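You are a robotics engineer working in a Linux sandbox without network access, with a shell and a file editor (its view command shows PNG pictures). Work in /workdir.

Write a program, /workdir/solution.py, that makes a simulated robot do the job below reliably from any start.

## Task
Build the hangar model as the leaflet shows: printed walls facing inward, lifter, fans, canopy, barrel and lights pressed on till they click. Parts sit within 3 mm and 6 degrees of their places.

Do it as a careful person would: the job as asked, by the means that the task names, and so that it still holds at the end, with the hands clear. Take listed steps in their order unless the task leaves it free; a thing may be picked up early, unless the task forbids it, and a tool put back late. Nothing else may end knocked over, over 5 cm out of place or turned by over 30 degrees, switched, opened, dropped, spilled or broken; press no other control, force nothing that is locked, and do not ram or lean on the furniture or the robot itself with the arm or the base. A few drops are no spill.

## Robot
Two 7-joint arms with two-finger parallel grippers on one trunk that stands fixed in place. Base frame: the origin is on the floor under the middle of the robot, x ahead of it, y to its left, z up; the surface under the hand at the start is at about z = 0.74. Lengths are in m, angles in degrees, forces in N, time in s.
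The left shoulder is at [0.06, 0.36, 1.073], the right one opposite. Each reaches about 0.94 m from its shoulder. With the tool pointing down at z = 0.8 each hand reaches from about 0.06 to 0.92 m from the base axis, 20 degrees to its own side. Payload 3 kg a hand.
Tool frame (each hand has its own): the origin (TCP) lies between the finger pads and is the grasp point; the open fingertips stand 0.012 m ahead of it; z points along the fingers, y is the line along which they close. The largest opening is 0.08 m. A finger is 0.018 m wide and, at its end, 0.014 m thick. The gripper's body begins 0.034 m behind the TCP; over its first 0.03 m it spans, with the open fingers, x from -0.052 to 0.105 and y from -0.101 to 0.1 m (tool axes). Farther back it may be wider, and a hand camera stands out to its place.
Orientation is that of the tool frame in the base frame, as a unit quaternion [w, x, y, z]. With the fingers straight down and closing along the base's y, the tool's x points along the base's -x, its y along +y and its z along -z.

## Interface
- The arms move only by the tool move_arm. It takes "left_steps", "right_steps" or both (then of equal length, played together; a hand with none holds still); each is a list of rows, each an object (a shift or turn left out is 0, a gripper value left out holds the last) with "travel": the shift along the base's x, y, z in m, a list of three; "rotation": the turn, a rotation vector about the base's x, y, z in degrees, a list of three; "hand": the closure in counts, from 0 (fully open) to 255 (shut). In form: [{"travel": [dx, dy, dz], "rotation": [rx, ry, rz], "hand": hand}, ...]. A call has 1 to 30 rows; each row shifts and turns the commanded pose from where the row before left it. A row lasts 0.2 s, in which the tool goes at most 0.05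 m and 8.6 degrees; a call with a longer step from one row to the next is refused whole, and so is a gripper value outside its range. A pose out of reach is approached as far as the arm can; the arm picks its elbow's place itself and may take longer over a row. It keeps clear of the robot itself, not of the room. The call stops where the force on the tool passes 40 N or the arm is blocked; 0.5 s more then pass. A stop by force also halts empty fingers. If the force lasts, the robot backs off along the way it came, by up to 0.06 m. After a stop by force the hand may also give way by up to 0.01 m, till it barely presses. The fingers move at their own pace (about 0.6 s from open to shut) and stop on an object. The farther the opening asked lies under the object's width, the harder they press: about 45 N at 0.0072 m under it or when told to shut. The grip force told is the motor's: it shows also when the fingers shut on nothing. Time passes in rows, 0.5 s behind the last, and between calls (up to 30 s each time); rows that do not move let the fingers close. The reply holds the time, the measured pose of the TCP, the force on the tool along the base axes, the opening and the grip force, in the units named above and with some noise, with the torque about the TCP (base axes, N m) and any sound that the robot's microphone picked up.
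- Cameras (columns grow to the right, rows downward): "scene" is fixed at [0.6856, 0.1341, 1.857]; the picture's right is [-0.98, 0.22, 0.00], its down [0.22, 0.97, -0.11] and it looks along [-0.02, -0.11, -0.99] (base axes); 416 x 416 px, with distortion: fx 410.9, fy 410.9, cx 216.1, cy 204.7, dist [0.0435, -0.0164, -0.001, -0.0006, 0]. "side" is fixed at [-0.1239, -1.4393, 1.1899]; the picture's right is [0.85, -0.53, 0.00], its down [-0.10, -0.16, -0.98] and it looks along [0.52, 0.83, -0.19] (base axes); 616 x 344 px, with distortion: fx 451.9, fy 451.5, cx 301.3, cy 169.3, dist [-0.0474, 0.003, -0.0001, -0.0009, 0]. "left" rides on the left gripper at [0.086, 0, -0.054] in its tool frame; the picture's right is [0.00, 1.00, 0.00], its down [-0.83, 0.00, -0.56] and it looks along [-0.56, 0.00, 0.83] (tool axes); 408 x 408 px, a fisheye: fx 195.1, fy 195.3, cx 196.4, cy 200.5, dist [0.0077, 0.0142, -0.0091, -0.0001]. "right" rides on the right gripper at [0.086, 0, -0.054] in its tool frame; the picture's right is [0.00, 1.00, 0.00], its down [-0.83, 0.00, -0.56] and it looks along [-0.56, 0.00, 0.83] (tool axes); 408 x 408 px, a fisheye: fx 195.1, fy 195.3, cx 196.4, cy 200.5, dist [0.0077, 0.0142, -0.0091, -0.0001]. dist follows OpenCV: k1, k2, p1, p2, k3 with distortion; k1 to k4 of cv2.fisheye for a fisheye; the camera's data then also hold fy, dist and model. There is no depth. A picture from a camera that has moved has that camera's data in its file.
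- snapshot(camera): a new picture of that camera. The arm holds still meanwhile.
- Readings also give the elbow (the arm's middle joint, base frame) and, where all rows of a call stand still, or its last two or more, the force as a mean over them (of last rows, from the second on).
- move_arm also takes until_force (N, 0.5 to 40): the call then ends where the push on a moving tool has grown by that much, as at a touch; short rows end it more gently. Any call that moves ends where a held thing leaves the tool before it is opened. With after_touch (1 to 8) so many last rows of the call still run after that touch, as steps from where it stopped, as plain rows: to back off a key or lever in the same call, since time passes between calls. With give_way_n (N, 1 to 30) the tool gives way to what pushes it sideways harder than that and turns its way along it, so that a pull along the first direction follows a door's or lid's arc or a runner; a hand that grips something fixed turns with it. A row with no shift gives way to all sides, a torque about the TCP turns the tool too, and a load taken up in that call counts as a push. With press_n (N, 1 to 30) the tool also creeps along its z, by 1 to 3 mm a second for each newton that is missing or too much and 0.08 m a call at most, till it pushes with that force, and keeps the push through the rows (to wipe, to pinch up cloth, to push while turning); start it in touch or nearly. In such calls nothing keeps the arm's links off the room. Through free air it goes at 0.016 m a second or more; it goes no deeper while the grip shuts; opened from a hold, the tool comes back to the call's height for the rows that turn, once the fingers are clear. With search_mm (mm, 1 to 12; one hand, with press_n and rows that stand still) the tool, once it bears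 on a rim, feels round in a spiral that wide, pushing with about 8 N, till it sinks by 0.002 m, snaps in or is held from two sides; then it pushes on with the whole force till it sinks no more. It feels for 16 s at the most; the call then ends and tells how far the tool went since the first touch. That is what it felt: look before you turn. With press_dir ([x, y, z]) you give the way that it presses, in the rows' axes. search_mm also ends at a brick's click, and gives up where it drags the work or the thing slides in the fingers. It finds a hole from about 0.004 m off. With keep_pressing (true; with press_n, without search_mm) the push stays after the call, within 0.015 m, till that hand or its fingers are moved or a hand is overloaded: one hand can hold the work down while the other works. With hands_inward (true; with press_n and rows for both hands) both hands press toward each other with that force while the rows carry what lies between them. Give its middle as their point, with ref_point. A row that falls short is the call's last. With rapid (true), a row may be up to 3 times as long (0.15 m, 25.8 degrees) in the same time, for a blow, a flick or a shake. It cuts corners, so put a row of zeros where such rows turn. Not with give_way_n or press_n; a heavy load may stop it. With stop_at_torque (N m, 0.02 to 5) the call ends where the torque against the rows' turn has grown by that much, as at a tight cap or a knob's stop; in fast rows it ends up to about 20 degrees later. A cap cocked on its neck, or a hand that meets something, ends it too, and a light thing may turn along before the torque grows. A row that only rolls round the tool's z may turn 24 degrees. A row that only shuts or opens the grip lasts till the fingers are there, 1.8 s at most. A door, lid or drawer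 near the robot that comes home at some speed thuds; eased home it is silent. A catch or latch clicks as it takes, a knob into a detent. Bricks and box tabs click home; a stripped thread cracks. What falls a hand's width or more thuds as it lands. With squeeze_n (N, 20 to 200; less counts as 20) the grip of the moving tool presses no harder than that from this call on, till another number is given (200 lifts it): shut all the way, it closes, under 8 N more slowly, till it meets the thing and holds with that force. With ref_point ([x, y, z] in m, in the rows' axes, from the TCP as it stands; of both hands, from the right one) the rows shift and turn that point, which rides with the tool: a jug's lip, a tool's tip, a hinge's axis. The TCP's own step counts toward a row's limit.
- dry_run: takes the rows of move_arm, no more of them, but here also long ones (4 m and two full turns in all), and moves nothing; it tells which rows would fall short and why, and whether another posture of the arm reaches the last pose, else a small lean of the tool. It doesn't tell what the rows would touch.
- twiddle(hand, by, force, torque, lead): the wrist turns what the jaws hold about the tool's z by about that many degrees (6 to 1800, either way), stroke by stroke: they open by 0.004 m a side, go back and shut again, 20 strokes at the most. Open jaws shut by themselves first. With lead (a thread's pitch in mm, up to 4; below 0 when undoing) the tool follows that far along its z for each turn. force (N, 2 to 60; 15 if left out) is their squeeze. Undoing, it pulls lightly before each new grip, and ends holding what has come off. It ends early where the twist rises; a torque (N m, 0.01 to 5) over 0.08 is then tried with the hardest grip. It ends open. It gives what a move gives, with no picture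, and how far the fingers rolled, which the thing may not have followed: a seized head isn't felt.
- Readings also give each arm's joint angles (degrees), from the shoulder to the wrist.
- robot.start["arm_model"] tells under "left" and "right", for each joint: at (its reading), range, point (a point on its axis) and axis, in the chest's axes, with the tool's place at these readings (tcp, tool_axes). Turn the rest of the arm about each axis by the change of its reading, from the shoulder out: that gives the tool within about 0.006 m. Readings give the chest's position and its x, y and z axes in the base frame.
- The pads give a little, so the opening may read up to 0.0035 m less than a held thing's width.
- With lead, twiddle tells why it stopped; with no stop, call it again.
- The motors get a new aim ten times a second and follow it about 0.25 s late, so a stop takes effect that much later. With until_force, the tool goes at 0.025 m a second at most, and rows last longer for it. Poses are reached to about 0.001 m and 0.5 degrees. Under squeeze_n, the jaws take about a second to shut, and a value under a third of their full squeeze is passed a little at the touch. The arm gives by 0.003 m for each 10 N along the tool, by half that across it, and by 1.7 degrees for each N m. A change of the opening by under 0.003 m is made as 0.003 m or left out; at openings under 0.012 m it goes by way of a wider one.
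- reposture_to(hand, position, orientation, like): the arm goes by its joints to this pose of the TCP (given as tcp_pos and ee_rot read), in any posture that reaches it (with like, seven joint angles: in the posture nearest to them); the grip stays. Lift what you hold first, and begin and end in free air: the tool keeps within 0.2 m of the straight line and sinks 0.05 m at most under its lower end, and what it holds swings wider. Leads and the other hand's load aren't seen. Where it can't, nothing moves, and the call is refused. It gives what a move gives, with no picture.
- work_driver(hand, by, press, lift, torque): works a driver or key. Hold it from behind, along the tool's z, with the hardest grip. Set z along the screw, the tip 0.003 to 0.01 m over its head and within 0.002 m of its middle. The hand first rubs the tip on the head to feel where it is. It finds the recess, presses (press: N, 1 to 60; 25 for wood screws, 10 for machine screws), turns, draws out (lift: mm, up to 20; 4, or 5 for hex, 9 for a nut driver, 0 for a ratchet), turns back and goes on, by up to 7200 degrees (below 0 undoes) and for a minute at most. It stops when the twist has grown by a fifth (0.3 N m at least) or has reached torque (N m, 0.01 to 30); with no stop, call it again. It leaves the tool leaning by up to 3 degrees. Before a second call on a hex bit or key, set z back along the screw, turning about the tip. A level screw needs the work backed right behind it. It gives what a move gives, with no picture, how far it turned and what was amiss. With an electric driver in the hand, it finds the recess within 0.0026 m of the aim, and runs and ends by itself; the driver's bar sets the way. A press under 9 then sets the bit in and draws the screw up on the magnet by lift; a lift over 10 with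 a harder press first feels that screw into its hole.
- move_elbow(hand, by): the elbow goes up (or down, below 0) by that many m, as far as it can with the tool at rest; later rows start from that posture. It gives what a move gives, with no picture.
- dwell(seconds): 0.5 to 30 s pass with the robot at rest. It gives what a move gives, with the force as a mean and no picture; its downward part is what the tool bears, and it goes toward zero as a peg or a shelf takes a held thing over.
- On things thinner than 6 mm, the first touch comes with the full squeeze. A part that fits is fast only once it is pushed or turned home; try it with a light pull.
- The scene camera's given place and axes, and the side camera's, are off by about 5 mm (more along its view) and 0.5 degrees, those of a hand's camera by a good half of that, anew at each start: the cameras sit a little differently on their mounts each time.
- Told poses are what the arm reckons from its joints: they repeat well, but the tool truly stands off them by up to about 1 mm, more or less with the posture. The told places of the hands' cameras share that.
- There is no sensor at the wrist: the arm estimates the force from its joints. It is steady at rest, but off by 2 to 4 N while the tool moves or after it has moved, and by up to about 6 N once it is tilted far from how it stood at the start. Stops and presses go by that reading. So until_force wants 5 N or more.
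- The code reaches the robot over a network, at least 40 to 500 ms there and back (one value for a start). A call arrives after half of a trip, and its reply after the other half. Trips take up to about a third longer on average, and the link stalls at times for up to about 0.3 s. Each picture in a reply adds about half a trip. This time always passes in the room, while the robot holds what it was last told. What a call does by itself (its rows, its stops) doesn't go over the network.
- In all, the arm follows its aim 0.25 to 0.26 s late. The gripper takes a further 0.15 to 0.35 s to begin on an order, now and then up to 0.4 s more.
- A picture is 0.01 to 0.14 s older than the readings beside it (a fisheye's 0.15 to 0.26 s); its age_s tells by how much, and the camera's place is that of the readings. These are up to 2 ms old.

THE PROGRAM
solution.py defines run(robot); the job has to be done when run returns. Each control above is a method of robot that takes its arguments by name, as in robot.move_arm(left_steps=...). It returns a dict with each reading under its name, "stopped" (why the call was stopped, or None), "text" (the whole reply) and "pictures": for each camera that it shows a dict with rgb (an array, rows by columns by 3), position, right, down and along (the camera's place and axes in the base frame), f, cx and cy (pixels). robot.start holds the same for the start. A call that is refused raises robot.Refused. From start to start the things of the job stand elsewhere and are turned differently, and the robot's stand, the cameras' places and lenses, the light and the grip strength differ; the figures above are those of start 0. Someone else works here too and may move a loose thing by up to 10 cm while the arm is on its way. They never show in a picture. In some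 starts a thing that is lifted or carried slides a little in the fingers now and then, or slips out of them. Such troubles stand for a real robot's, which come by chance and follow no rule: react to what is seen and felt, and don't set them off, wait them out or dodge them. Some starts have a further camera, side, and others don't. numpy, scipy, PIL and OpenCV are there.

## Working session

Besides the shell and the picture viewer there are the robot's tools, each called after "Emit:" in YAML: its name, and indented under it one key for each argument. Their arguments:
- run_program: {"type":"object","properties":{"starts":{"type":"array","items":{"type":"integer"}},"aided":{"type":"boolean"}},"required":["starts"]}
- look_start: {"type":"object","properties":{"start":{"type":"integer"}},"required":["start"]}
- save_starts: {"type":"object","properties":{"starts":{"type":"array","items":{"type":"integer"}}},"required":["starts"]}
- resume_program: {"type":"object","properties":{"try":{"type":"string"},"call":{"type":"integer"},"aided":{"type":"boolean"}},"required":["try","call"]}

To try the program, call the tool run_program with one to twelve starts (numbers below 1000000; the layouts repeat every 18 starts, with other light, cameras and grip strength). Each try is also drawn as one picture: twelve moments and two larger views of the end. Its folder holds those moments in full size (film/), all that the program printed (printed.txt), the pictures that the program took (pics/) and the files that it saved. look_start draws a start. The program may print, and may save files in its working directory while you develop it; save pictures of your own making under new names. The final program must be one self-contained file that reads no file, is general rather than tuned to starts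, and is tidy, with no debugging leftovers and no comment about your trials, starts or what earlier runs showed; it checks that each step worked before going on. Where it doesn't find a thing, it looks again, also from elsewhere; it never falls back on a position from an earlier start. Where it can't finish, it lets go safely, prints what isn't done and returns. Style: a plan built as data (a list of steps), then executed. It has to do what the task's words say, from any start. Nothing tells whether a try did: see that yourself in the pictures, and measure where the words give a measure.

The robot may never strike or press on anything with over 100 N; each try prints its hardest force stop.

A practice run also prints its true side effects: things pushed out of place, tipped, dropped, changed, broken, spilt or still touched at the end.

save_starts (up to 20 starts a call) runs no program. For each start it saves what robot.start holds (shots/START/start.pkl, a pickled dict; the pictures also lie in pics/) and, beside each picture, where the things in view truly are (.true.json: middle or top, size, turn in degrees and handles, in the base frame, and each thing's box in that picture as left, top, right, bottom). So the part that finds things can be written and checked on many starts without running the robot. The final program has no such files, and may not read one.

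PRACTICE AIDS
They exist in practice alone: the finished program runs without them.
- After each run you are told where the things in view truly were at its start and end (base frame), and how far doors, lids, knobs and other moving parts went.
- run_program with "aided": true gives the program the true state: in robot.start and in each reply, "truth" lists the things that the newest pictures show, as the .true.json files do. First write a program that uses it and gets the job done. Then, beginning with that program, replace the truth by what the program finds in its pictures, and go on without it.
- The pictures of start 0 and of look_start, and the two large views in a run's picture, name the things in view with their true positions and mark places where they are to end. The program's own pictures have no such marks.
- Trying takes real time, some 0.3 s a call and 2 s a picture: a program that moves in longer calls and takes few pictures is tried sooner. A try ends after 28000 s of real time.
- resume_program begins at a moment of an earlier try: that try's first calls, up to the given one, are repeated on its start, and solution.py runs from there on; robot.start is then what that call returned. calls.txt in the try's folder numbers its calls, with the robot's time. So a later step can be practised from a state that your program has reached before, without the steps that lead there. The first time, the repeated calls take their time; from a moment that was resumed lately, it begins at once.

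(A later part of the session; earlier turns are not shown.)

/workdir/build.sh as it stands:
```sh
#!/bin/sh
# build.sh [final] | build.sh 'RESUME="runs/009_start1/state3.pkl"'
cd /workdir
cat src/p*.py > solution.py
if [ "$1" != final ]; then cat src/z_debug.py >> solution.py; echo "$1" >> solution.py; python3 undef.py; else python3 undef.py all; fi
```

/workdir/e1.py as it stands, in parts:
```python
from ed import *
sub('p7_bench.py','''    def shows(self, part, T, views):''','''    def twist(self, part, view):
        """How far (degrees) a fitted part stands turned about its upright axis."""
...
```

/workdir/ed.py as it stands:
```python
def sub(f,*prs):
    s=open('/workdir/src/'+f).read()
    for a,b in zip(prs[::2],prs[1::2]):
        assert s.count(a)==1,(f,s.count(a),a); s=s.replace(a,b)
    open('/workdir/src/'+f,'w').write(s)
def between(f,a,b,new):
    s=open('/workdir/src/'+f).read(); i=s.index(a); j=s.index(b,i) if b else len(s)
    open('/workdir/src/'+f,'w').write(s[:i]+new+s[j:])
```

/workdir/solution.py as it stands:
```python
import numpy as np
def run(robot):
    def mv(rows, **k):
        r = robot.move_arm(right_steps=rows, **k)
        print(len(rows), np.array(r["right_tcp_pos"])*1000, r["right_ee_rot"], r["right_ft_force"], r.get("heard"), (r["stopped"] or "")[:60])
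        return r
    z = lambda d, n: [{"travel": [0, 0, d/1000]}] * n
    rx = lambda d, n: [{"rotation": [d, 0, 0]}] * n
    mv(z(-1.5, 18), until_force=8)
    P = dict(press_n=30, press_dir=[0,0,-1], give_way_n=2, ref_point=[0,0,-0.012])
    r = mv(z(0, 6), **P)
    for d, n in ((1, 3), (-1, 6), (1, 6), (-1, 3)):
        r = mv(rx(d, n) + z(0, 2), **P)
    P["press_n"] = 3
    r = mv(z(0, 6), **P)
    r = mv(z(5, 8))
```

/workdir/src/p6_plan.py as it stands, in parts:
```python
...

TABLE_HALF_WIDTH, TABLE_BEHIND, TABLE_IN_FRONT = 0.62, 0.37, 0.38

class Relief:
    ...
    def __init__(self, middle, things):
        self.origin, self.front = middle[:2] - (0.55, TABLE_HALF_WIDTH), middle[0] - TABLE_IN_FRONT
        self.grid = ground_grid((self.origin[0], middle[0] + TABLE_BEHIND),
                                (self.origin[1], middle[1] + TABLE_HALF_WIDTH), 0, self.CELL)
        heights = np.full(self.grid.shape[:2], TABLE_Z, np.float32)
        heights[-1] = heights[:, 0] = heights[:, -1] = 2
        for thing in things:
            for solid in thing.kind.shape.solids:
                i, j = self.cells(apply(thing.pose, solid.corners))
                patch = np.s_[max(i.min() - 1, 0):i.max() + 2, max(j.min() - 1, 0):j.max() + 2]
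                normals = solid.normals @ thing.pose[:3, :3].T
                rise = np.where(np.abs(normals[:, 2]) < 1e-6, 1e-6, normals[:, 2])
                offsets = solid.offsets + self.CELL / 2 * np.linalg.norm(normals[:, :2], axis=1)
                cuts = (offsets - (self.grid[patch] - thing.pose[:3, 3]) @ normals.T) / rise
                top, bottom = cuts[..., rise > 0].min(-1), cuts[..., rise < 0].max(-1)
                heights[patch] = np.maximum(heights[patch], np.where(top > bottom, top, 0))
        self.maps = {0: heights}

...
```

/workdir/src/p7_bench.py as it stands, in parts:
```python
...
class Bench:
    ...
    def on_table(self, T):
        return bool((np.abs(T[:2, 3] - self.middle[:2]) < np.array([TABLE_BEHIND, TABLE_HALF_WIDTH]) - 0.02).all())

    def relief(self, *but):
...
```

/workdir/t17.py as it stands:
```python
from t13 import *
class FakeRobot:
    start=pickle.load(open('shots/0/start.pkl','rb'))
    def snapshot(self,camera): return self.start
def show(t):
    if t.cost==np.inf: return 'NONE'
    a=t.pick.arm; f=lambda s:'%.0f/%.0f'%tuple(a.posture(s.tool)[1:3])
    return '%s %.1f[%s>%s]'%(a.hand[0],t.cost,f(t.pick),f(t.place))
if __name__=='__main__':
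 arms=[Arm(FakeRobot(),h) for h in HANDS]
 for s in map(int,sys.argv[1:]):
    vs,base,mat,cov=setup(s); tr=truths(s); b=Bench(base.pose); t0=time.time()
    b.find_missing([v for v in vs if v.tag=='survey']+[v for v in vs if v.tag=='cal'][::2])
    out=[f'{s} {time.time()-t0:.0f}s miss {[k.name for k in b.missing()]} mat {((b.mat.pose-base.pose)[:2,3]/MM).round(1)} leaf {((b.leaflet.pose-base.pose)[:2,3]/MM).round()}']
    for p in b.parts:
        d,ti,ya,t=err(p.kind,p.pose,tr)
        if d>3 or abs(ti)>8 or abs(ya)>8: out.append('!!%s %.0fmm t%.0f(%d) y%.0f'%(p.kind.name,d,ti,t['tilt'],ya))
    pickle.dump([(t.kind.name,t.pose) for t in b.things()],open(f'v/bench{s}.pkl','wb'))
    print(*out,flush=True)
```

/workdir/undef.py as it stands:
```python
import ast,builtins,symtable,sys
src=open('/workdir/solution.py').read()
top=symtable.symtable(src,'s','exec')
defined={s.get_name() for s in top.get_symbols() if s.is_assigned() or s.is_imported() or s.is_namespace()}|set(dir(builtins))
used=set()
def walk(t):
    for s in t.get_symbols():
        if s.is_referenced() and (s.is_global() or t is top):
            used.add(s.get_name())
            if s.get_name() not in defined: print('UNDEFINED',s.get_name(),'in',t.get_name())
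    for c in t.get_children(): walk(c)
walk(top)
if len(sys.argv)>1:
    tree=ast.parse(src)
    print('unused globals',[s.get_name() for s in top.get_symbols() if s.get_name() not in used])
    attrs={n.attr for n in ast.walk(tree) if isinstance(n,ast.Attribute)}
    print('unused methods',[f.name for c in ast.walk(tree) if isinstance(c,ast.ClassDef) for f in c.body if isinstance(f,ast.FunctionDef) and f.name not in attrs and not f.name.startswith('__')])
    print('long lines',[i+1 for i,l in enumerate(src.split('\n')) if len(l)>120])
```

View /workdir/v/a.png

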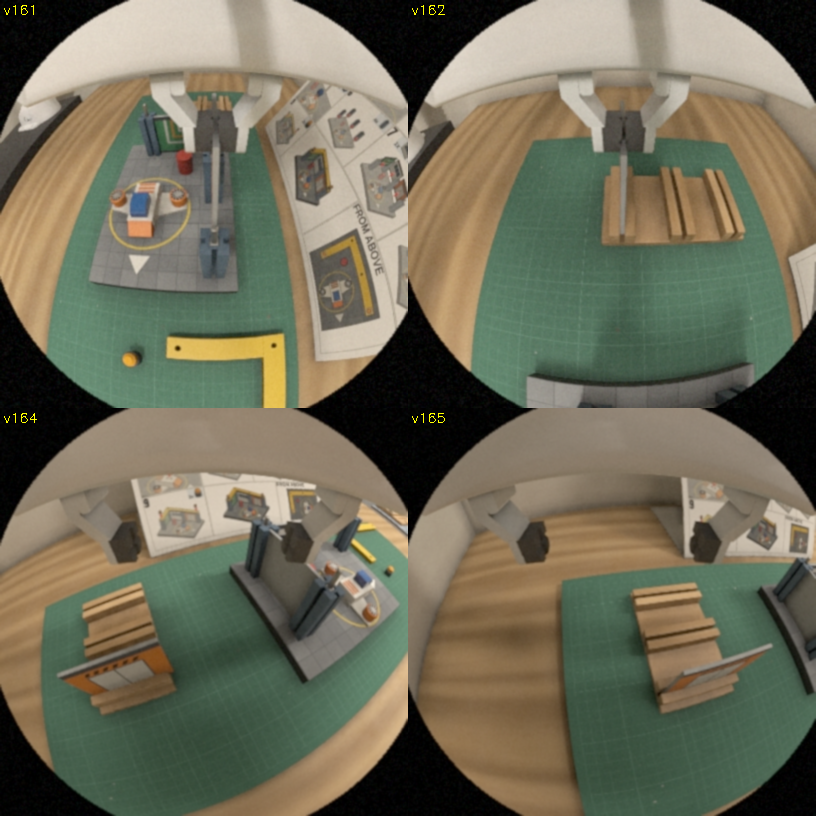

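```bash
cd /workdir; cat src/p3_vision.py src/p4_find.py
```

```text
# ---------------------------------------------------------------- pictures

# Mean and spread of log red/green, log blue/green and log brightness, with the plate's grey as the unit.
PAINTS = {
    "green": ((-0.40, -0.17, -0.30), (0.06, 0.04, 0.45)),
    "wood": ((0.22, -0.33, 0.10), (0.045, 0.06, 0.40)),
    "grey": ((0.00, 0.01, 0.05), (0.035, 0.04, 0.25)),
    "pale": ((0.05, -0.06, 0.10), (0.07, 0.08, 0.40)),
    "white": ((0.03, -0.04, 0.58), (0.06, 0.06, 0.25)),
    "dark": ((-0.02, -0.10, -0.90), (0.11, 0.09, 0.35)),
    "iron": ((0.00, -0.07, -0.50), (0.08, 0.09, 0.45)),
    "slate": ((-0.15, 0.09, -0.75), (0.08, 0.08, 0.40)),
    "blue": ((-0.45, 0.40, -0.30), (0.15, 0.11, 0.40)),
    "red": ((0.75, -0.16, -0.30), (0.20, 0.08, 0.45)),
    "orange": ((0.48, -0.60, -0.30), (0.10, 0.18, 0.40)),
    "amber": ((0.36, -0.90, 0.10), (0.08, 0.27, 0.30)),
    "yellow": ((0.20, -1.10, 0.10), (0.06, 0.20, 0.40)),
    "leaf": ((-0.35, -0.37, -0.70), (0.15, 0.07, 0.35)),
}
GROUNDS, SHADOWY = ("green", "wood", "grey"), ("dark", "iron")


def told_camera_pose(picture):
    u, _, v = np.linalg.svd(np.array([picture["right"], picture["down"], picture["along"]], float).T)
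    return pose(picture["position"], u @ v)


class View:
    """A picture with its camera. Covers are (shape, pose) of what may stand in front of things."""

    def __init__(self, picture, tool, mount, opening=0.08, grey=100.0):
        self.tool, self.pose, self.grey = tool, tool @ mount, grey
        self.evidences = {}
        self.focal = np.array([picture["f"], picture.get("fy", picture["f"])], float)
        self.middle = np.array([picture["cx"], picture["cy"]], float)
        self.lens = np.r_[np.asarray(picture.get("dist", []), float), np.zeros(5)]
        self.fisheye = picture.get("model") == "fisheye"
        self.rgb = cv2.GaussianBlur(np.asarray(picture["rgb"], np.float32), (0, 0), 0.7)
        self.covers = gripper_covers(tool, opening)

    def pixels(self, points):
        """Pixels of points given in the camera's axes."""
        x, y, z = np.moveaxis(points, -1, 0)
        k = self.lens
        if self.fisheye:
            r = np.hypot(x, y) + 1e-12
            angle = np.minimum(np.arctan2(r, z), 1.5)
            a = angle ** 2
            scale = angle * (1 + a * (k[0] + a * (k[1] + a * (k[2] + a * k[3])))) / r
            u, v = x * scale, y * scale
        else:
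            x, y = np.clip(x / np.maximum(z, 1e-6), -1.2, 1.2), np.clip(y / np.maximum(z, 1e-6), -1.2, 1.2)
            a = x * x + y * y
            scale = 1 + a * (k[0] + a * (k[1] + a * k[4]))
            u = x * scale + 2 * k[2] * x * y + k[3] * (a + 2 * x * x)
            v = y * scale + 2 * k[3] * x * y + k[2] * (a + 2 * y * y)
        return np.stack([u, v], -1) * self.focal + self.middle

    def project(self, points):
        return self.pixels(apply(inverse(self.pose), points))

    def framed(self, pixels, border=4):
        size = np.array(self.rgb.shape[1::-1])
        inside = ((pixels > border) & (pixels < size - 1 - border)).all(-1)
        if self.fisheye:
            inside &= np.linalg.norm((pixels - self.middle) / self.focal, axis=-1) < FISHEYE_RIM
        return inside

    def hidden(self, points, shape, T, margin=0.0):
        eye, local = apply(inverse(T), self.pose[:3, 3]), apply(inverse(T), points)
        near = np.linalg.norm(np.cross(unit(local - eye), shape.centre - eye), axis=1) < shape.radius + margin
        if near.any():
            near[near] = shape.hides(eye, local[near], margin)
        return near

    def uncovered(self, points):
        return ~np.any([self.hidden(points, *cover, COVER_MARGIN) for cover in self.covers], 0)

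    def behind(self, covers):
        view = copy.copy(self)
        view.covers = self.covers + covers
        return view

    def colours(self, points):
        pixels = self.project(points)
        return sample(self.rgb, pixels[None])[0][self.framed(pixels) & self.uncovered(points)]

    def mask(self, covers):
        """1 where neither the view's own covers nor these are in the picture."""
        mask = np.uint8(self.framed(np.indices(self.rgb.shape[1::-1]).T)).copy()
        for shape, T in self.covers + covers:
            to_camera = inverse(self.pose) @ T
            for outline in (apply(to_camera, outline) for solid in shape.solids for outline in solid.outlines):
                if outline[:, 2].max() > 0:
                    cv2.fillPoly(mask, [np.int32(np.round(self.pixels(outline)))], 0)
        return np.float32(cv2.erode(mask, np.ones((5, 5))))

    def evidence(self, paint):
        """A picture of how much each pixel speaks for (1) or against (-1) the paint."""
        if paint not in self.evidences:
            tone = cv2.transform(np.log(self.rgb / np.float32(self.grey) + 0.1),
                                 np.float32([[1, -1, 0], [0, -1, 1], [1 / 3] * 3]))
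            alike = "grey" if paint == "iron" else paint
            own, ground = likeness(tone, paint), sum(likeness(tone, other) for other in GROUNDS if other != alike)
            most = 0.3 if paint in SHADOWY else 1
            self.evidences[paint] = np.minimum((own - ground) / (own + ground + 0.03), most)
        return self.evidences[paint]


def likeness(tone, paint):
    mean, spread = np.float32(PAINTS[paint])
    return (1 + (((tone - mean) / spread) ** 2).sum(-1) / 5) ** -4


FISHEYE_RIM = 1.08
COVER_MARGIN = 1.0 * MM


def sample(image, pixels, how=cv2.INTER_LINEAR):
    pixels = np.float32(pixels)
    return cv2.remap(image, pixels[..., 0], pixels[..., 1], how, borderMode=cv2.BORDER_REPLICATE)


@dataclass
class Matches:
    """Edge points of a shape, each with the edge found for it in a picture."""
    pixels: np.ndarray
    normals: np.ndarray
    slopes: np.ndarray
    offsets: np.ndarray
    weights: np.ndarray
    lengths: np.ndarray
    index: np.ndarray


def match_edges(view, shape, T, reach):
    """Searches across each visible edge of the shape, up to reach pixels to both sides."""
    to_camera = inverse(view.pose) @ T
    eye = inverse(to_camera)[:3, 3]
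    sight = unit(eye - shape.edge)
    a, b = (sight * shape.face_a).sum(1), (sight * shape.face_b).sum(1)
    index = np.flatnonzero((a * b < 0) | (shape.sharp & (np.minimum(a, b) > 0.15)))
    index = index[view.framed(view.pixels(apply(to_camera, shape.edge[index])))]
    index = index[~shape.hides(eye, shape.edge[index], -0.05 * MM)]
    index = index[view.uncovered(apply(T, shape.edge[index]))]
    if len(index) < 4:
        return None
    points = shape.edge[index]
    pixels = view.pixels(apply(to_camera, points))
    rates = (view.pixels(apply(to_camera, points[:, None] + 1e-5 * np.eye(3))) - pixels[:, None]) / 1e-5
    run = np.einsum("nk,nkj->nj", shape.step[index], rates)
    tangents = unit(run)
    normals = np.c_[tangents[:, 1], -tangents[:, 0]]
    slope = np.einsum("nkj,nj->nk", rates, normals)

    count = int(np.ceil(2 * reach)) + 1
    steps = np.arange(-count - 4, count + 5) / 2
    line = pixels[:, None] + steps[:, None] * normals[:, None]
    colours = sum(sample(view.rgb, line + k * tangents[:, None], cv2.INTER_CUBIC) for k in (-1, 0, 1)) / 3
    level = np.abs(colours).mean(1, keepdims=True) + 1
    colours = colours ** 2 / (2 * level)  # In linear light a blurred edge is steepest at its true place.
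    rise = colours[:, 6:-2] - colours[:, 2:-6]
    ridge = 2 * colours[:, 4:-4] - colours[:, 8:] - colours[:, :-8]
    tint = shape.tint[index]
    strength = np.einsum("nsc,nc->ns", np.where(shape.stroke[index, None, None], ridge, rise), tint)
    hue = rise - unit(colours[:, 4:-4]) * (rise * unit(colours[:, 4:-4])).sum(2, keepdims=True)
    plain = np.sqrt((rise ** 2).sum(2) + HUE_WEIGHT * (hue ** 2).sum(2))
    strength = np.where(tint.any(1)[:, None], strength, plain)

    before, here, after = strength[:, :-2], strength[:, 1:-1], strength[:, 2:]
    places = steps[5:-5] + 0.25 * (after - before) / np.maximum(2 * here - before - after, 1e-6)
    faint = 4 + 0.045 * np.linalg.norm(level, axis=2)
    merit = np.where((here >= before) & (here > after) & (here > 3), here ** 2 / (here ** 2 + faint ** 2), 0)
    best = (merit * np.exp(-0.5 * (steps[5:-5] / reach) ** 2)).argmax(1)
    rows = np.arange(len(index))
    found = merit[rows, best]
    return Matches(pixels, normals, np.c_[slope, np.cross(points, slope)], np.where(found > 0, places[rows, best], 0),
                   found, np.minimum(np.linalg.norm(run, axis=1), 4.0), index)


HUE_WEIGHT = 4.0


def fit_edges(views, shape, T, prior=None, reaches=(4, 3, 2, 1.5, 1.5)):
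    """Refines a pose on the edges in the views. Gives it with the share of the edges that agree.

    A prior maps a pose to residuals, in standard deviations."""
    share = 0.0
    for reach in reaches:
        found = [m for m in (match_edges(view, shape, T, reach) for view in views) if m]
        if not found:
            return T, 0.0
        slopes, offsets, weights, lengths = (np.concatenate([getattr(m, name) for m in found])
                                             for name in ("slopes", "offsets", "weights", "lengths"))
        stiffness, pull = np.diag([1 / 0.01 ** 2] * 3 + [1 / 0.2 ** 2] * 3), np.zeros(6)
        if prior:
            now = prior(T)
            rates = np.array([prior(nudged(T, 1e-5 * e)) - now for e in np.eye(6)]).T / 1e-5
            stiffness, pull = stiffness + rates.T @ rates, -rates.T @ now
        twist = np.zeros(6)
        for width in (reach, reach / 2, reach / 3, reach / 3):
            w = weights * lengths / (1 + ((offsets - slopes @ twist) / width) ** 2) ** 2
            twist = np.linalg.solve(stiffness + slopes.T @ (slopes * w[:, None]), pull + slopes.T @ (w * offsets))
        T = nudged(T, twist)
        share = (lengths * weights * np.exp(-0.5 * ((offsets - slopes @ twist) / 0.7) ** 2)).sum() / lengths.sum()
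    return T, share


def print_score(views, shape, T):
    """The length of the shape's print that the views bear out, less a share of what they ought to show."""
    found = filter(None, (match_edges(view, shape, T, 1.5) for view in views))
    return sum((m.lengths * (m.weights * np.exp(-0.5 * m.offsets ** 2) - 0.3))[shape.tint[m.index].any(1)].sum()
               for m in found)


def crosswise_support(view, shape, T):
    """The length of the edges that agree, and of all. Those across the picture count most: a slide moves them."""
    m = match_edges(view, shape, T, 1.5)
    if not m:
        return 0.0, 0.0
    lengths = m.lengths * (0.25 + m.normals[:, 1] ** 2)
    return (lengths * m.weights * np.exp(-m.offsets ** 2)).sum(), lengths.sum()


# ---------------------------------------------------------------- finding the base

TABLE_Z = 0.74
PLATE_Z = TABLE_Z + 0.026


def ground_grid(xs, ys, z, cell):
    x, y = np.meshgrid(np.arange(*xs, cell), np.arange(*ys, cell), indexing="ij")
    return np.stack([x, y, np.full(x.shape, z)], -1)


def square_round(centre, half):
    return ground_grid(centre[0] + np.array([-half, half]), centre[1] + np.array([-half, half]), 0, 3 * MM)


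def level_at(z, slack=1 * MM, lean=0.003):
    return lambda T: np.r_[(T[2, 3] - z) / slack, T[2, :2] / lean]


def peaks(image, spacing, count):
    """Flat indices of the highest local maxima above zero."""
    tops = np.flatnonzero((image >= cv2.dilate(image, np.ones((2 * spacing + 1,) * 2))) & (image > 0))
    return tops[np.argsort(-image.ravel()[tops])[:count]]


def find_base(view):
    """Finds the plate by its yellow ring and white arrow. Gives its pose, or None."""
    cell, eye = 1.5 * MM, view.pose[:3, 3]
    grid = ground_grid(eye[0] + np.array([-0.4, 0.4]), eye[1] + np.array([-0.4, 0.4]), PLATE_Z, cell)
    pixels = view.project(grid)
    yellow = np.log(sample(view.rgb, pixels) + 30) @ np.float32([0.5, 0.5, -1])
    lines = np.clip(cv2.GaussianBlur(yellow, (0, 0), 1) - cv2.GaussianBlur(yellow, (0, 0), 5), -0.05, 0.05)
    ring = cv2.circle(np.zeros((81, 81), np.float32), (40, 40), round(RING_RADIUS * MM / cell), 1, 1)
    arrow = np.array([(88, -29, 0), (88, -19, 0), (92, -24, 0), (97, -24, 0), (92, -41, 0), (92, -7, 0)]) * MM
    for centre in grid.reshape(-1, 3)[peaks(cv2.filter2D(lines * view.framed(pixels), -1, ring), 10, 3)]:
        guesses = [pose(centre) @ turn(Z, yaw) @ pose(-np.r_[RING_CENTRE, 0] * MM) for yaw in range(360)]
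        white = np.log(sample(view.rgb, view.project(np.array([apply(T, arrow) for T in guesses]))).min(-1) + 30)
        T, _ = fit_edges([view], BASE.shape, guesses[(white @ [1, 1, 1, 1, -2, -2]).argmax()],
                         level_at(PLATE_Z, 1 * MM, 0.001), (6, 4, 3))
        T, share = fit_edges([view], BASE.shape, T)
        if share > BASE_SHARE:
            return T
    return None


BASE_SHARE = 0.36


def calibrate(views, base):
    """The camera's true place on its mount, from views of the plate. Gives it with the plate's pose."""
    fits = [fit_edges([view], BASE.shape, base, reaches=(8, 6, 4, 3, 2, 1.5, 1.5)) for view in views]
    seen = [(view.pose, inverse(view.pose) @ T) for view, (T, share) in zip(views, fits) if share > BASE_SHARE]
    if len(seen) < 4:
        return None

    def residuals(x):
        correction, T = nudged(np.eye(4), x[:6]), nudged(base, x[6:])
        misses = [twist_between(T, told @ correction @ plate) / np.repeat([0.4 * MM, 0.002], 3) for told, plate in seen]
        return np.concatenate(misses + [x[:6] / np.repeat([4 * MM, 0.008], 3), level_at(PLATE_Z)(T)])

    best = least_squares(residuals, np.zeros(12), x_scale=MM, loss="soft_l1", f_scale=2)
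    return (nudged(np.eye(4), best.x[:6]), nudged(base, best.x[6:])) if np.abs(best.fun).mean() < 2 else None


# ---------------------------------------------------------------- finding the parts

@dataclass(eq=False)
class Thing:
    kind: Kind
    pose: np.ndarray
    built: bool = False

    @property
    def centre(self):
        return apply(self.pose, self.kind.shape.centre)

    @property
    def cover(self):
        return self.kind.shape, self.pose

    def overlaps(self, other):
        T, cores = inverse(other.pose) @ self.pose, [solid.corners.mean(0) for solid in self.kind.shape.solids]
        return any(other.kind.shape.distance(apply(T, points)).min() < depth
                   for points, depth in ((self.kind.shape.skin, -3 * MM), (cores, 0)))


class Floor:
    """The table with the level slabs that lie on it."""

    def __init__(self, slabs):
        self.slabs = [(inverse(slab.pose), slab.kind.shape.solids[0].corners.max(0), slab.pose[2, 3]) for slab in slabs]

    def height(self, points):
        z = np.full(points.shape[:-1], TABLE_Z)
        for back, half, top in self.slabs:
            local = np.abs(apply(back, points))
            z[(local[..., 0] < half[0]) & (local[..., 1] < half[1])] = top
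        return z

    def lowered(self, points, poses):
        """The poses raised or lowered till the points just touch."""
        placed, poses = apply(poses, points), poses.copy()
        poses[..., 2, 3] += (self.height(placed) - placed[..., 2]).max(-1)
        return poses

    def rests(self, shape, T):
        """How the thing may lie at about this pose: level or, across a step, leaning."""
        ground = self.height(apply(T, shape.edge))
        found = [self.lowered(shape.edge, T)]
        if np.ptp(ground) == 0:
            return found
        middle = np.average(shape.skin, 0, np.linalg.norm(shape.patch, axis=1))
        outward = unit(shape.edge[ground < ground.max()].mean(0) - shape.edge[ground == ground.max()].mean(0))
        ways = [np.zeros(3)] + [turn(Z, a)[:3, 0] for a in range(0, 360, 30)]
        for weight in (middle, middle + outward * 0.15 * shape.radius):
            T = found[0]
            for step in [3 * MM] * 6 + [1 * MM] * 4:
                poses = np.array([swung(T, way * step / shape.radius, apply(T, middle)) for way in ways])
                poses = self.lowered(shape.edge, poses)
                T = poses[apply(poses, [weight])[:, 0, 2].argmin()]
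            if all(gap(T, other)[1] > 2 for other in found):
                found.append(T)
        return found


def resting(shape, T, slack=1):
    """A prior that keeps the height, within some slack, and unless the thing leans its tilt."""
    up, height = T[2, :3], apply(T, shape.centre)[2]
    play = 1 if np.abs(up).max() > 0.9999 else 8
    spread = 0.15 * MM * np.r_[slack, [play / shape.radius / 4] * 2]
    return lambda S: np.r_[apply(S, shape.centre)[2] - height, S[:2, :3] @ up] / spread


class Witness:
    """A view's evidence for the paints of a shape, with what is known to be something else left out."""

    def __init__(self, view, covers):
        self.view, self.covers = view.behind(covers), [cover for cover in covers if cover[0] is not MAT.shape]
        mask = view.mask(self.covers)
        self.masks = cv2.merge([mask, 0.6 * mask + 0.4 * view.mask([])])

    def sees(self, point):
        return sample(self.masks, self.view.project(point)[None, None])[0, 0, 0] > 0.5

    def says(self, paint, pixels, goodwill):
        """For each pixel: the evidence, with the goodwill added where it is in sight, and the pixel's weight."""
        said = sample(self.masks, pixels)
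        said[..., 0] *= sample(self.view.evidence(paint), pixels) + goodwill
        return said


def ground_evidence(witnesses, paint, grid, goodwill=0.0):
    total = 0
    for witness in witnesses:
        nearness = np.linalg.norm(grid - witness.view.pose[:3, 3], axis=-1, keepdims=True) ** -3
        total = total + nearness * witness.says(paint, witness.view.project(grid), goodwill)
    return np.float32(total[..., 0] / (total[..., 1] + 1))


def paint_score(witnesses, shape, poses, count=None, but=None, goodwill=0.0):
    """For each pose: the evidence summed over the shape's pixels, and the number of these pixels."""
    chosen = np.random.default_rng(0).permutation(len(shape.skin))[:count]
    total = np.zeros((len(poses), 2))
    for paint in set(shape.paint[chosen]) - {None, but}:
        index = chosen[shape.paint[chosen] == paint]
        for witness in witnesses:
            to_camera = np.float32(inverse(witness.view.pose) @ poses)
            points = apply(to_camera, np.float32(shape.skin[index]))
            facing = -(np.float32(shape.patch[index]) @ to_camera[:, :3, :3].swapaxes(1, 2) * points).sum(-1)
            area = np.maximum(facing, 0) * (points ** 2).sum(-1) ** -1.5 * witness.view.focal.prod()
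            total += (witness.says(paint, witness.view.pixels(points), goodwill) * area[..., None]).sum(1)
    return total.T * len(shape.skin) / len(chosen)


def paint_share(witnesses, shape, T):
    """The mean evidence over the shape's pixels. Iron doesn't count, since any shadow looks like it."""
    score, area = paint_score(witnesses, shape, T[None], but="iron")[:, 0]
    return score / (area + 10)


def spun(poses, angles, pivots, places):
    """Poses turned about upright lines through the pivots, which then go to the places."""
    moves = np.tile(np.eye(4), (len(angles), 1, 1))
    moves[:, :3, :3] = Rotation.from_rotvec(np.outer(angles, Z)).as_matrix()
    moves[:, :2, 3] = (places - (moves[:, :3, :3] @ pivots[..., None])[..., 0])[:, :2]
    return moves @ poses


def differs(kind, A, B):
    shape, angle = kind.shape, gap(A, B)[1]
    if A[:3, 2] @ B[:3, 2] > 0.9:
        angle = abs(wrapped(angle * kind.fold)) / kind.fold
    return angle > 35 or np.linalg.norm(apply(A, shape.centre) - apply(B, shape.centre)) > 0.015


def distinct(kind, poses, scores, count):
    kept = []
    for k in np.argsort(-scores)[:400]:
        if scores[k] > 0 and len(kept) < count and all(differs(kind, poses[k], T) for T in kept):
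            kept.append(poses[k])
    return kept


def guesses(kind, up, witnesses, floor, grid, count, rng):
    """Poses with this axis up that fit the paints, drawn at random from where the paints show and then improved."""
    shape = kind.shape
    rest = swung(np.eye(4), swing_onto(up, Z), shape.centre)
    rest[2, 3] -= apply(rest, shape.corners)[:, 2].min()
    skin, facing = apply(rest, shape.skin), np.where(np.isin(shape.paint, ("dark", None)), -1, unit(shape.patch) @ up)
    upward = facing > facing.max() - 0.5
    middle = apply(rest, shape.centre) * (1, 1, 0)
    foot = apply(inverse(rest), [middle] if shape.radius < 0.05 else apply(rest, shape.corners) * (1, 1, 0))
    drawn = []
    for paint in sorted(set(shape.paint[upward])):
        points = skin[upward & (shape.paint == paint)]
        cells = np.dstack([grid[..., :2], floor.height(grid) + 0.9 * points[:, 2].mean()])
        shown = np.maximum(ground_evidence(witnesses, paint, cells, 0.3), 0) ** 3
        odds = np.float64(shown / (cv2.GaussianBlur(shown, (0, 0), 5) + 0.05)).ravel() + 1e-9
        places = rng.choice(cells.reshape(-1, 3), count * int(100 + 5 * shape.radius / MM), p=odds / odds.sum())
        drawn.append(spun(rest, rng.uniform(0, 2 * np.pi, len(places)), rng.choice(points, len(places)), places))
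    poses = floor.lowered(foot, np.concatenate(drawn))
    score, area = paint_score(witnesses, shape, poses, 80, goodwill=0.5)
    poses = np.array(distinct(kind, poses, score / np.sqrt(area + 50), count))
    for step in (6, 6, 4, 3, 2, 1.2, 0.8) * (len(poses) > 0):
        tries = np.repeat(poses, 24, 0)
        noise = rng.normal(0, step * MM, (len(tries), 3)) * (np.arange(len(tries)) % 24 > 0)[:, None]
        pivots = apply(tries, [shape.centre])[:, 0]
        tries = floor.lowered(foot, spun(tries, 2 * noise[:, 2] / shape.radius, pivots, pivots + noise))
        scores = paint_score(witnesses, shape, tries, 200)[0].reshape(-1, 24)
        poses = tries[24 * np.arange(len(poses)) + scores.argmax(1)]
    return list(poses)


@dataclass
class Sighting:
    pose: np.ndarray
    paint: float
    edges: float

    @property
    def quality(self):
        return self.paint + 2 * self.edges

    @property
    def sound(self):
        return self.quality > 0.85 and self.edges > 0.25

    @property
    def convincing(self):
        return self.sound and self.paint > 0.2


NO_SIGHTING = Sighting(np.eye(4), 0, 0)
PLAIN = 1.6


def sighting_near(kind, witnesses, floor, place):
    """The likeliest pose of a thing of the kind that lies at about this place."""
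    shape, rng, grid = kind.shape, np.random.default_rng(1), square_round(place, 0.012 + kind.shape.radius / 2)
    poses = np.array([T for up in kind.ups for T in guesses(kind, up, witnesses, floor, grid, 10, rng)])
    if not len(poses):
        return NO_SIGHTING
    score = paint_score(witnesses, shape, poses, goodwill=0.1)[0]
    for other, T in witnesses[0].covers:
        score *= other.distance(apply(inverse(T) @ poses, shape.skin[::8])).min(1) > -3 * MM
    kept = [rest for T in distinct(kind, poses, score - 0.5 * score.max(), 12) for rest in floor.rests(shape, T)]
    return judged(kind, witnesses[:3], floor, kept) if kept else NO_SIGHTING


def sightings(kind, witnesses, floor, grid, count=1):
    """What is to be seen at the places where the kind's main paint shows most, the best first."""
    shape, found = kind.shape, []
    paint = Counter(paint for paint in shape.paint if paint not in SHADOWY).most_common(1)[0][0]
    levels = np.array([np.dstack([grid[..., :2], floor.height(grid) + 0.85 * height])
                       for height in {round(np.ptp(shape.corners @ up), 3) for up in kind.ups}])
    shown = np.array([cv2.GaussianBlur(ground_evidence(witnesses, paint, level, 0.15), (3, 3), 0) for level in levels])
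    for cell in zip(*np.unravel_index(peaks(shown.max(0), 6, 4 + 3 * count), grid.shape[:2])):
        place = levels[(shown.argmax(0)[cell], *cell)]
        near = sorted((witness for witness in witnesses if witness.sees(place)),
                      key=lambda witness: np.linalg.norm(witness.view.pose[:3, 3] - place))
        if near and not any(seen.quality > PLAIN and shape.distance(apply(inverse(seen.pose), place)) < 6 * MM
                            for seen in found):
            found.append(sighting_near(kind, near[:4], floor, place))
    return sorted(found, key=lambda seen: -seen.quality)


def socket_evidence(views, T):
    """How strongly the views show a hole in the middle of a round part's underside; below 0 where it is blank."""
    total = 0.0
    for view in views:
        facing = unit(T[:3, 3] - view.pose[:3, 3]) @ T[:3, 2]
        hole, rim = (view.colours(apply(T, np.vstack([circle(r, 0, n=12) for r in radii]) * MM)).sum(1)
                     for radii in ((0.8, 1.8), (4.5, 5.5)))
        if facing > 0.25 and len(hole) == len(rim) == 24:
            total += facing * min(1 - np.percentile(hole, 20) / np.median(rim) - 0.1, 0.1)
    return total


def refits(views, floor, shape, T):
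    """Fits from poses nearby, and with one side of the thing propped up; that freedom is docked from the share."""
    ways = [turn(Z, angle)[:3, 0] * MM for angle in range(0, 360, 45)]
    beside = [shifted(T, 2.5 * way) for way in ways]
    propped = [floor.lowered(shape.edge, swung(T, way * rise / shape.radius, apply(T, shape.centre)))
               for way in ways for rise in (4, 9)]
    for poses, slack, docked in ((beside, 1, 0), (propped, 5, 0.1)):
        S, share = max((fit_edges(views, shape, S, resting(shape, S, slack)) for S in poses), key=lambda fit: fit[1])
        yield S, share - docked


def judged(kind, witnesses, floor, poses):
    """Fits each pose to the edges. Gives the result that explains the pictures best."""
    shape, views = kind.shape, [witness.view for witness in witnesses]

    def reverse(T):
        return swung(T, np.pi * T[:3, 0], apply(T, shape.centre))

    if kind is PILLAR:
        poses = [T @ turn(Z, a) for T in poses for a in (range(0, 90, 15) if T[2, 2] > 0.9 else [0])]
    fits = [fit_edges(views, shape, T, resting(shape, T), (4, 3, 2, 1.5)) for T in poses]
    T, share = max(fits, key=lambda fit: fit[1])
    if 0.2 < share < 0.55:
        fits += refits(views, floor, shape, T)
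    if kind is BARREL:
        fits = [(max(T, reverse(T), key=lambda S: socket_evidence(views, S)), share) for T, share in fits]
    elif kind.fold == ROUND:
        T = reverse(max(fits, key=lambda fit: fit[1])[0])
        fits.append(fit_edges(views, shape, T, resting(shape, T), (2, 1.5)))
    score, area = paint_score(witnesses, shape, np.array([T for T, _ in fits]))
    T, share = fits[np.argmax(0.5 * score / (area.max() + 1) + [share for _, share in fits])]
    return Sighting(T, paint_share(witnesses, shape, T), share)
```

```bash
cd /workdir; python3 - <<'EOF'
from ed import *
sub('p6_plan.py','TABLE_HALF_WIDTH, TABLE_BEHIND, TABLE_IN_FRONT = 0.62, 0.37, 0.38','TABLE_HALF_WIDTH, TABLE_BEHIND, TABLE_IN_FRONT = 0.62, 0.37, 0.42',
 'middle[0] - TABLE_IN_FRONT\n','middle[0] - TABLE_IN_FRONT + 0.12\n')
sub('p7_bench.py','''        return bool((np.abs(T[:2, 3] - self.middle[:2]) < np.array([TABLE_BEHIND, TABLE_HALF_WIDTH]) - 0.02).all())
''','''        x, y = T[:2, 3] - self.middle[:2]
        return bool(0.02 - TABLE_IN_FRONT < x < TABLE_BEHIND - 0.02 and abs(y) < TABLE_HALF_WIDTH - 0.02)
''')
EOF
./build.sh; cat t19.py | head -40; grep -h "set_down" runs/02[02]*/log.txt | sed -E 's/.*set_down (left|right)\(([0-9.]+) .*/\2/' | sort -n | head -30 | tr '\n' ' '
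```

```text
from t17 import *
KINDS={k.name:k for k in [MAT,BASE,LEAFLET,HOLDER,*WALLS,*KIT]}
def bench(s):
    L=[Thing(KINDS[n],T) for n,T in pickle.load(open(f'v/bench{s}.pkl','rb'))]
    b=Bench(L[1].pose); b.mat,b.leaflet,b.holder=L[0],L[2],L[3]; b.parts=L[4:]; return b
if __name__=='__main__':
 arms=[Arm(FakeRobot(),h) for h in HANDS]
 for s in map(int,sys.argv[1:]):
    b=bench(s); out=[str(s)]; t0=time.time()
    for arm in arms: arm.chain.fence=b.middle[1]+TABLE_HALF_WIDTH-LINK_RADIUS
    for step in PLAN:
        if step.kind is BASE and s in (3,13): print("  base",show(Planner(arms,b.relief(b.base),b.floor,BASE,shifted(b.base.pose,-X*BASE_SHIFT),[]).direct(b.base.pose))); b.move_base(shifted(b.base.pose,-X*BASE_SHIFT))
        goal=b.base.pose@step.place; line=step.kind.name[:4]+':'
        for _ in range(4):
            ps=[p for p in b.parts if p.kind is step.kind and not p.built]
            if not ps: break
            t,p=min([(Planner(arms,b.relief(p),b.floor,p.kind,goal,[]).next_transfer(p.pose),p) for p in ps],key=lambda o:o[0].cost)
            line+=show(t)+' '
            if t.cost==np.inf and "DRAG" not in line:
                t=Planner(arms,b.relief(p),b.floor,p.kind,goal,[]).drag(p.pose); line+="DRAG "+show(t)+" "
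            if t.cost==np.inf or t.final: p.pose=goal; p.built=True; break
            T=t.place.part; up=max((Z,X,-X,Y,-Y,-Z),key=lambda u:T[2,:3]@u)
            p.pose=b.floor.lowered(p.kind.shape.corners,swung(T,swing_onto(T[:3,:3]@up,Z),apply(T,p.kind.shape.centre)))
        out+=[line] if s in (3,13) or len(line)>30 or "NONE" in line else []
    print('%.0fs'%(time.time()-t0),*out,flush=True)
357.9 377.1 379.3 379.5 381.4 381.5 382.1 384.2 386.2 432.7 433.4 435.2 435.4 435.5 435.7 438.2 441.8 444.2 445.1 476.6 479.6 481.5 487.2 487.8 539.2 542.5 555.9 593.2 612.6 613.5 
```

```bash
cd /workdir; (python3 t19.py 0 2 3 4 6 8 > /tmp/a.txt 2>&1 &  python3 t19.py 9 10 11 13 14 15 > /tmp/b.txt 2>&1; wait); cat /tmp/a.txt /tmp/b.txt | grep -c NONE; cat /tmp/a.txt /tmp/b.txt | grep -o "^[0-9]*s [0-9]*\|[a-z]*:NONE[^:]\{0,30\}\|[a-z]*:[0-9.]*" | tr '\n' ' '
```

```text
7
11s 0 barr: 102s 2 barr: lift: pill:NONE DRAG l 12.1[15/-30>15/-30] l  34s 3 barr: lift: fan: fan: cano: base: pill: pill: pill: pill: wind: pipe: door: base: rail: ligh: ligh: 20s 4 fan: pill: 19s 6 barr: rail:NONE DRAG r 10.7[0/-0>0/-0] NONE  19s 8 barr: pill: 73s 9 barr: rail: 8s 10 barr: pill: 63s 11 barr: pill:NONE DRAG l 12.4[15/-180>15/-180]  29s 13 barr: lift: fan: fan:NONE DRAG NONE  cano : base: pill: pill: pill: pill: wind: pipe: door: base: rail: ligh: ligh: 70s 14 barr: fan: pill: ligh: 21s 15 barr: lift: cano:NONE DRAG r 11.3[15/-0>15/-0] r 5. pill: 
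```

```bash
cd /workdir; grep "^[0-9]*s \(2\|6\|11\|13\|15\) " /tmp/a.txt /tmp/b.txt | cut -c1-420; sed -i 's/TABLE_IN_FRONT + 0.12/TABLE_IN_FRONT + 0.04/' src/p6_plan.py; (python3 t19.py 2 6 > /tmp/a2.txt 2>&1 &  python3 t19.py 11 13 15 > /tmp/b2.txt 2>&1; wait); echo; cat /tmp/a2.txt /tmp/b2.txt | cut -c1-420; sed -i 's/TABLE_IN_FRONT + 0.04/TABLE_IN_FRONT + 0.12/' src/p6_plan.py
```

```text
/tmp/a.txt:102s 2 barr:r 9.3[22/-73>0/180] r 6.8[30/-0>50/0] l 1.3[0/-60>0/-90]  lift:r 4.4[0/89>0/180] r 2.1[0/-0>0/90]  pill:NONE DRAG l 12.1[15/-30>15/-30] l 9.8[20/-166>20/-45] r 6.6[40/135>50/135] r 1.3[0/45>0/0] 
/tmp/a.txt:19s 6 barr:r 8.8[20/12>50/-45] l 2.5[0/-60>0/-90]  rail:NONE DRAG r 10.7[0/-0>0/-0] NONE 
/tmp/b.txt:63s 11 barr:r 7.3[20/-26>50/-45] r 1.4[0/15>0/90]  pill:NONE DRAG l 12.4[15/-180>15/-180] l 9.6[10/-188>10/-45] r 6.6[40/135>50/135] r 1.3[0/45>0/0] 
/tmp/b.txt:29s 13 barr:r 4.0[0/1>0/45] l 2.4[0/-45>0/-90]  lift:r 3.0[0/184>0/90]  fan:r 4.2[10/10>10/180]  fan:NONE DRAG NONE  cano:r 2.7[0/91>0/0]  base: pill:l 1.4[0/32>0/0]  pill:l 2.0[0/-9>0/0]  pill:l 5.4[20/-30>20/0]  pill:l 8.2[30/-190>50/-90] r 2.1[0/-0>0/0]  wind:l 3.9[0/-90>0/-90]  pipe:l 1.6[0/-90>0/0]  door:l 6.2[20/-90>20/-90]  base: rail:r 4.0[0/0>0/0]  ligh:r 1.4[0/-8>0/30]  ligh:r 4.4[20/82>20/45] 
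/tmp/b.txt:21s 15 barr:r 9.6[25/-79>50/-90] r 1.4[0/-0>0/90]  lift:r 4.3[0/73>0/-0] r 2.5[0/180>0/90]  cano:NONE DRAG r 11.3[15/-0>15/-0] r 5.3[10/-3>10/180]  pill:l 6.8[40/-168>50/-135] r 1.4[0/45>0/0] 

93s 2 barr:r 9.3[22/-73>0/180] r 6.8[30/-0>50/45] l 1.3[0/-60>0/-90]  lift:r 4.5[0/89>0/0] l 2.3[0/0>0/-90]  pill:NONE DRAG l 12.1[15/-30>15/-30] l 9.8[20/-166>20/-45] r 6.7[40/135>50/135] r 1.4[0/45>0/0] 
14s 6 barr:r 7.1[20/12>50/45] l 1.4[0/-60>0/-90]  rail:r 5.8[12/8>10/225] l 2.2[0/-135>0/-90] 
66s 11 barr:r 7.3[20/-26>50/-45] r 1.4[0/15>0/90]  pill:NONE DRAG l 12.4[15/-180>15/-180] l 9.6[10/-188>10/-45] r 6.7[40/135>50/135] r 1.4[0/45>0/0] 
  base l 4.7[20/0>20/0]
  base NONE
26s 13 barr:r 4.1[0/1>0/45] l 2.4[0/-45>0/-90]  lift:r 3.0[0/184>0/90]  fan:r 4.2[10/10>10/180]  fan:NONE DRAG NONE  cano:r 2.7[0/91>0/0]  base: pill:l 1.4[0/32>0/0]  pill:l 2.0[0/-9>0/0]  pill:l 5.4[20/-30>20/0]  pill:l 8.1[30/-190>50/-135] r 2.1[0/45>0/0]  wind:l 3.9[0/-90>0/-90]  pipe:l 1.6[0/-90>0/0]  door:l 6.2[20/-90>20/-90]  base: rail:r 4.0[0/0>0/0]  ligh:r 1.4[0/-8>0/30]  ligh:r 4.4[20/82>20/45] 
22s 15 barr:r 9.6[25/-79>50/-90] r 1.4[0/-0>0/90]  lift:r 4.3[0/73>0/-0] r 2.5[0/180>0/90]  cano:NONE DRAG r 11.3[15/-0>15/-0] r 5.3[10/-3>10/180]  pill:l 6.8[40/-168>50/-135] r 1.4[0/45>0/0] 
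```

```bash
cd /workdir; sed -i 's/TABLE_IN_FRONT + 0.12/TABLE_IN_FRONT + 0.04/' src/p6_plan.py; ./build.sh; grep -n "TABLE_IN_FRONT" solution.py
```

```text
1208:TABLE_HALF_WIDTH, TABLE_BEHIND, TABLE_IN_FRONT = 0.62, 0.37, 0.42
1216:        self.origin, self.front = middle[:2] - (0.55, TABLE_HALF_WIDTH), middle[0] - TABLE_IN_FRONT + 0.04
1523:        return ground_grid((x - TABLE_IN_FRONT, x + TABLE_BEHIND), (y - TABLE_HALF_WIDTH, y + TABLE_HALF_WIDTH),
1528:        return bool(0.02 - TABLE_IN_FRONT < x < TABLE_BEHIND - 0.02 and abs(y) < TABLE_HALF_WIDTH - 0.02)
```

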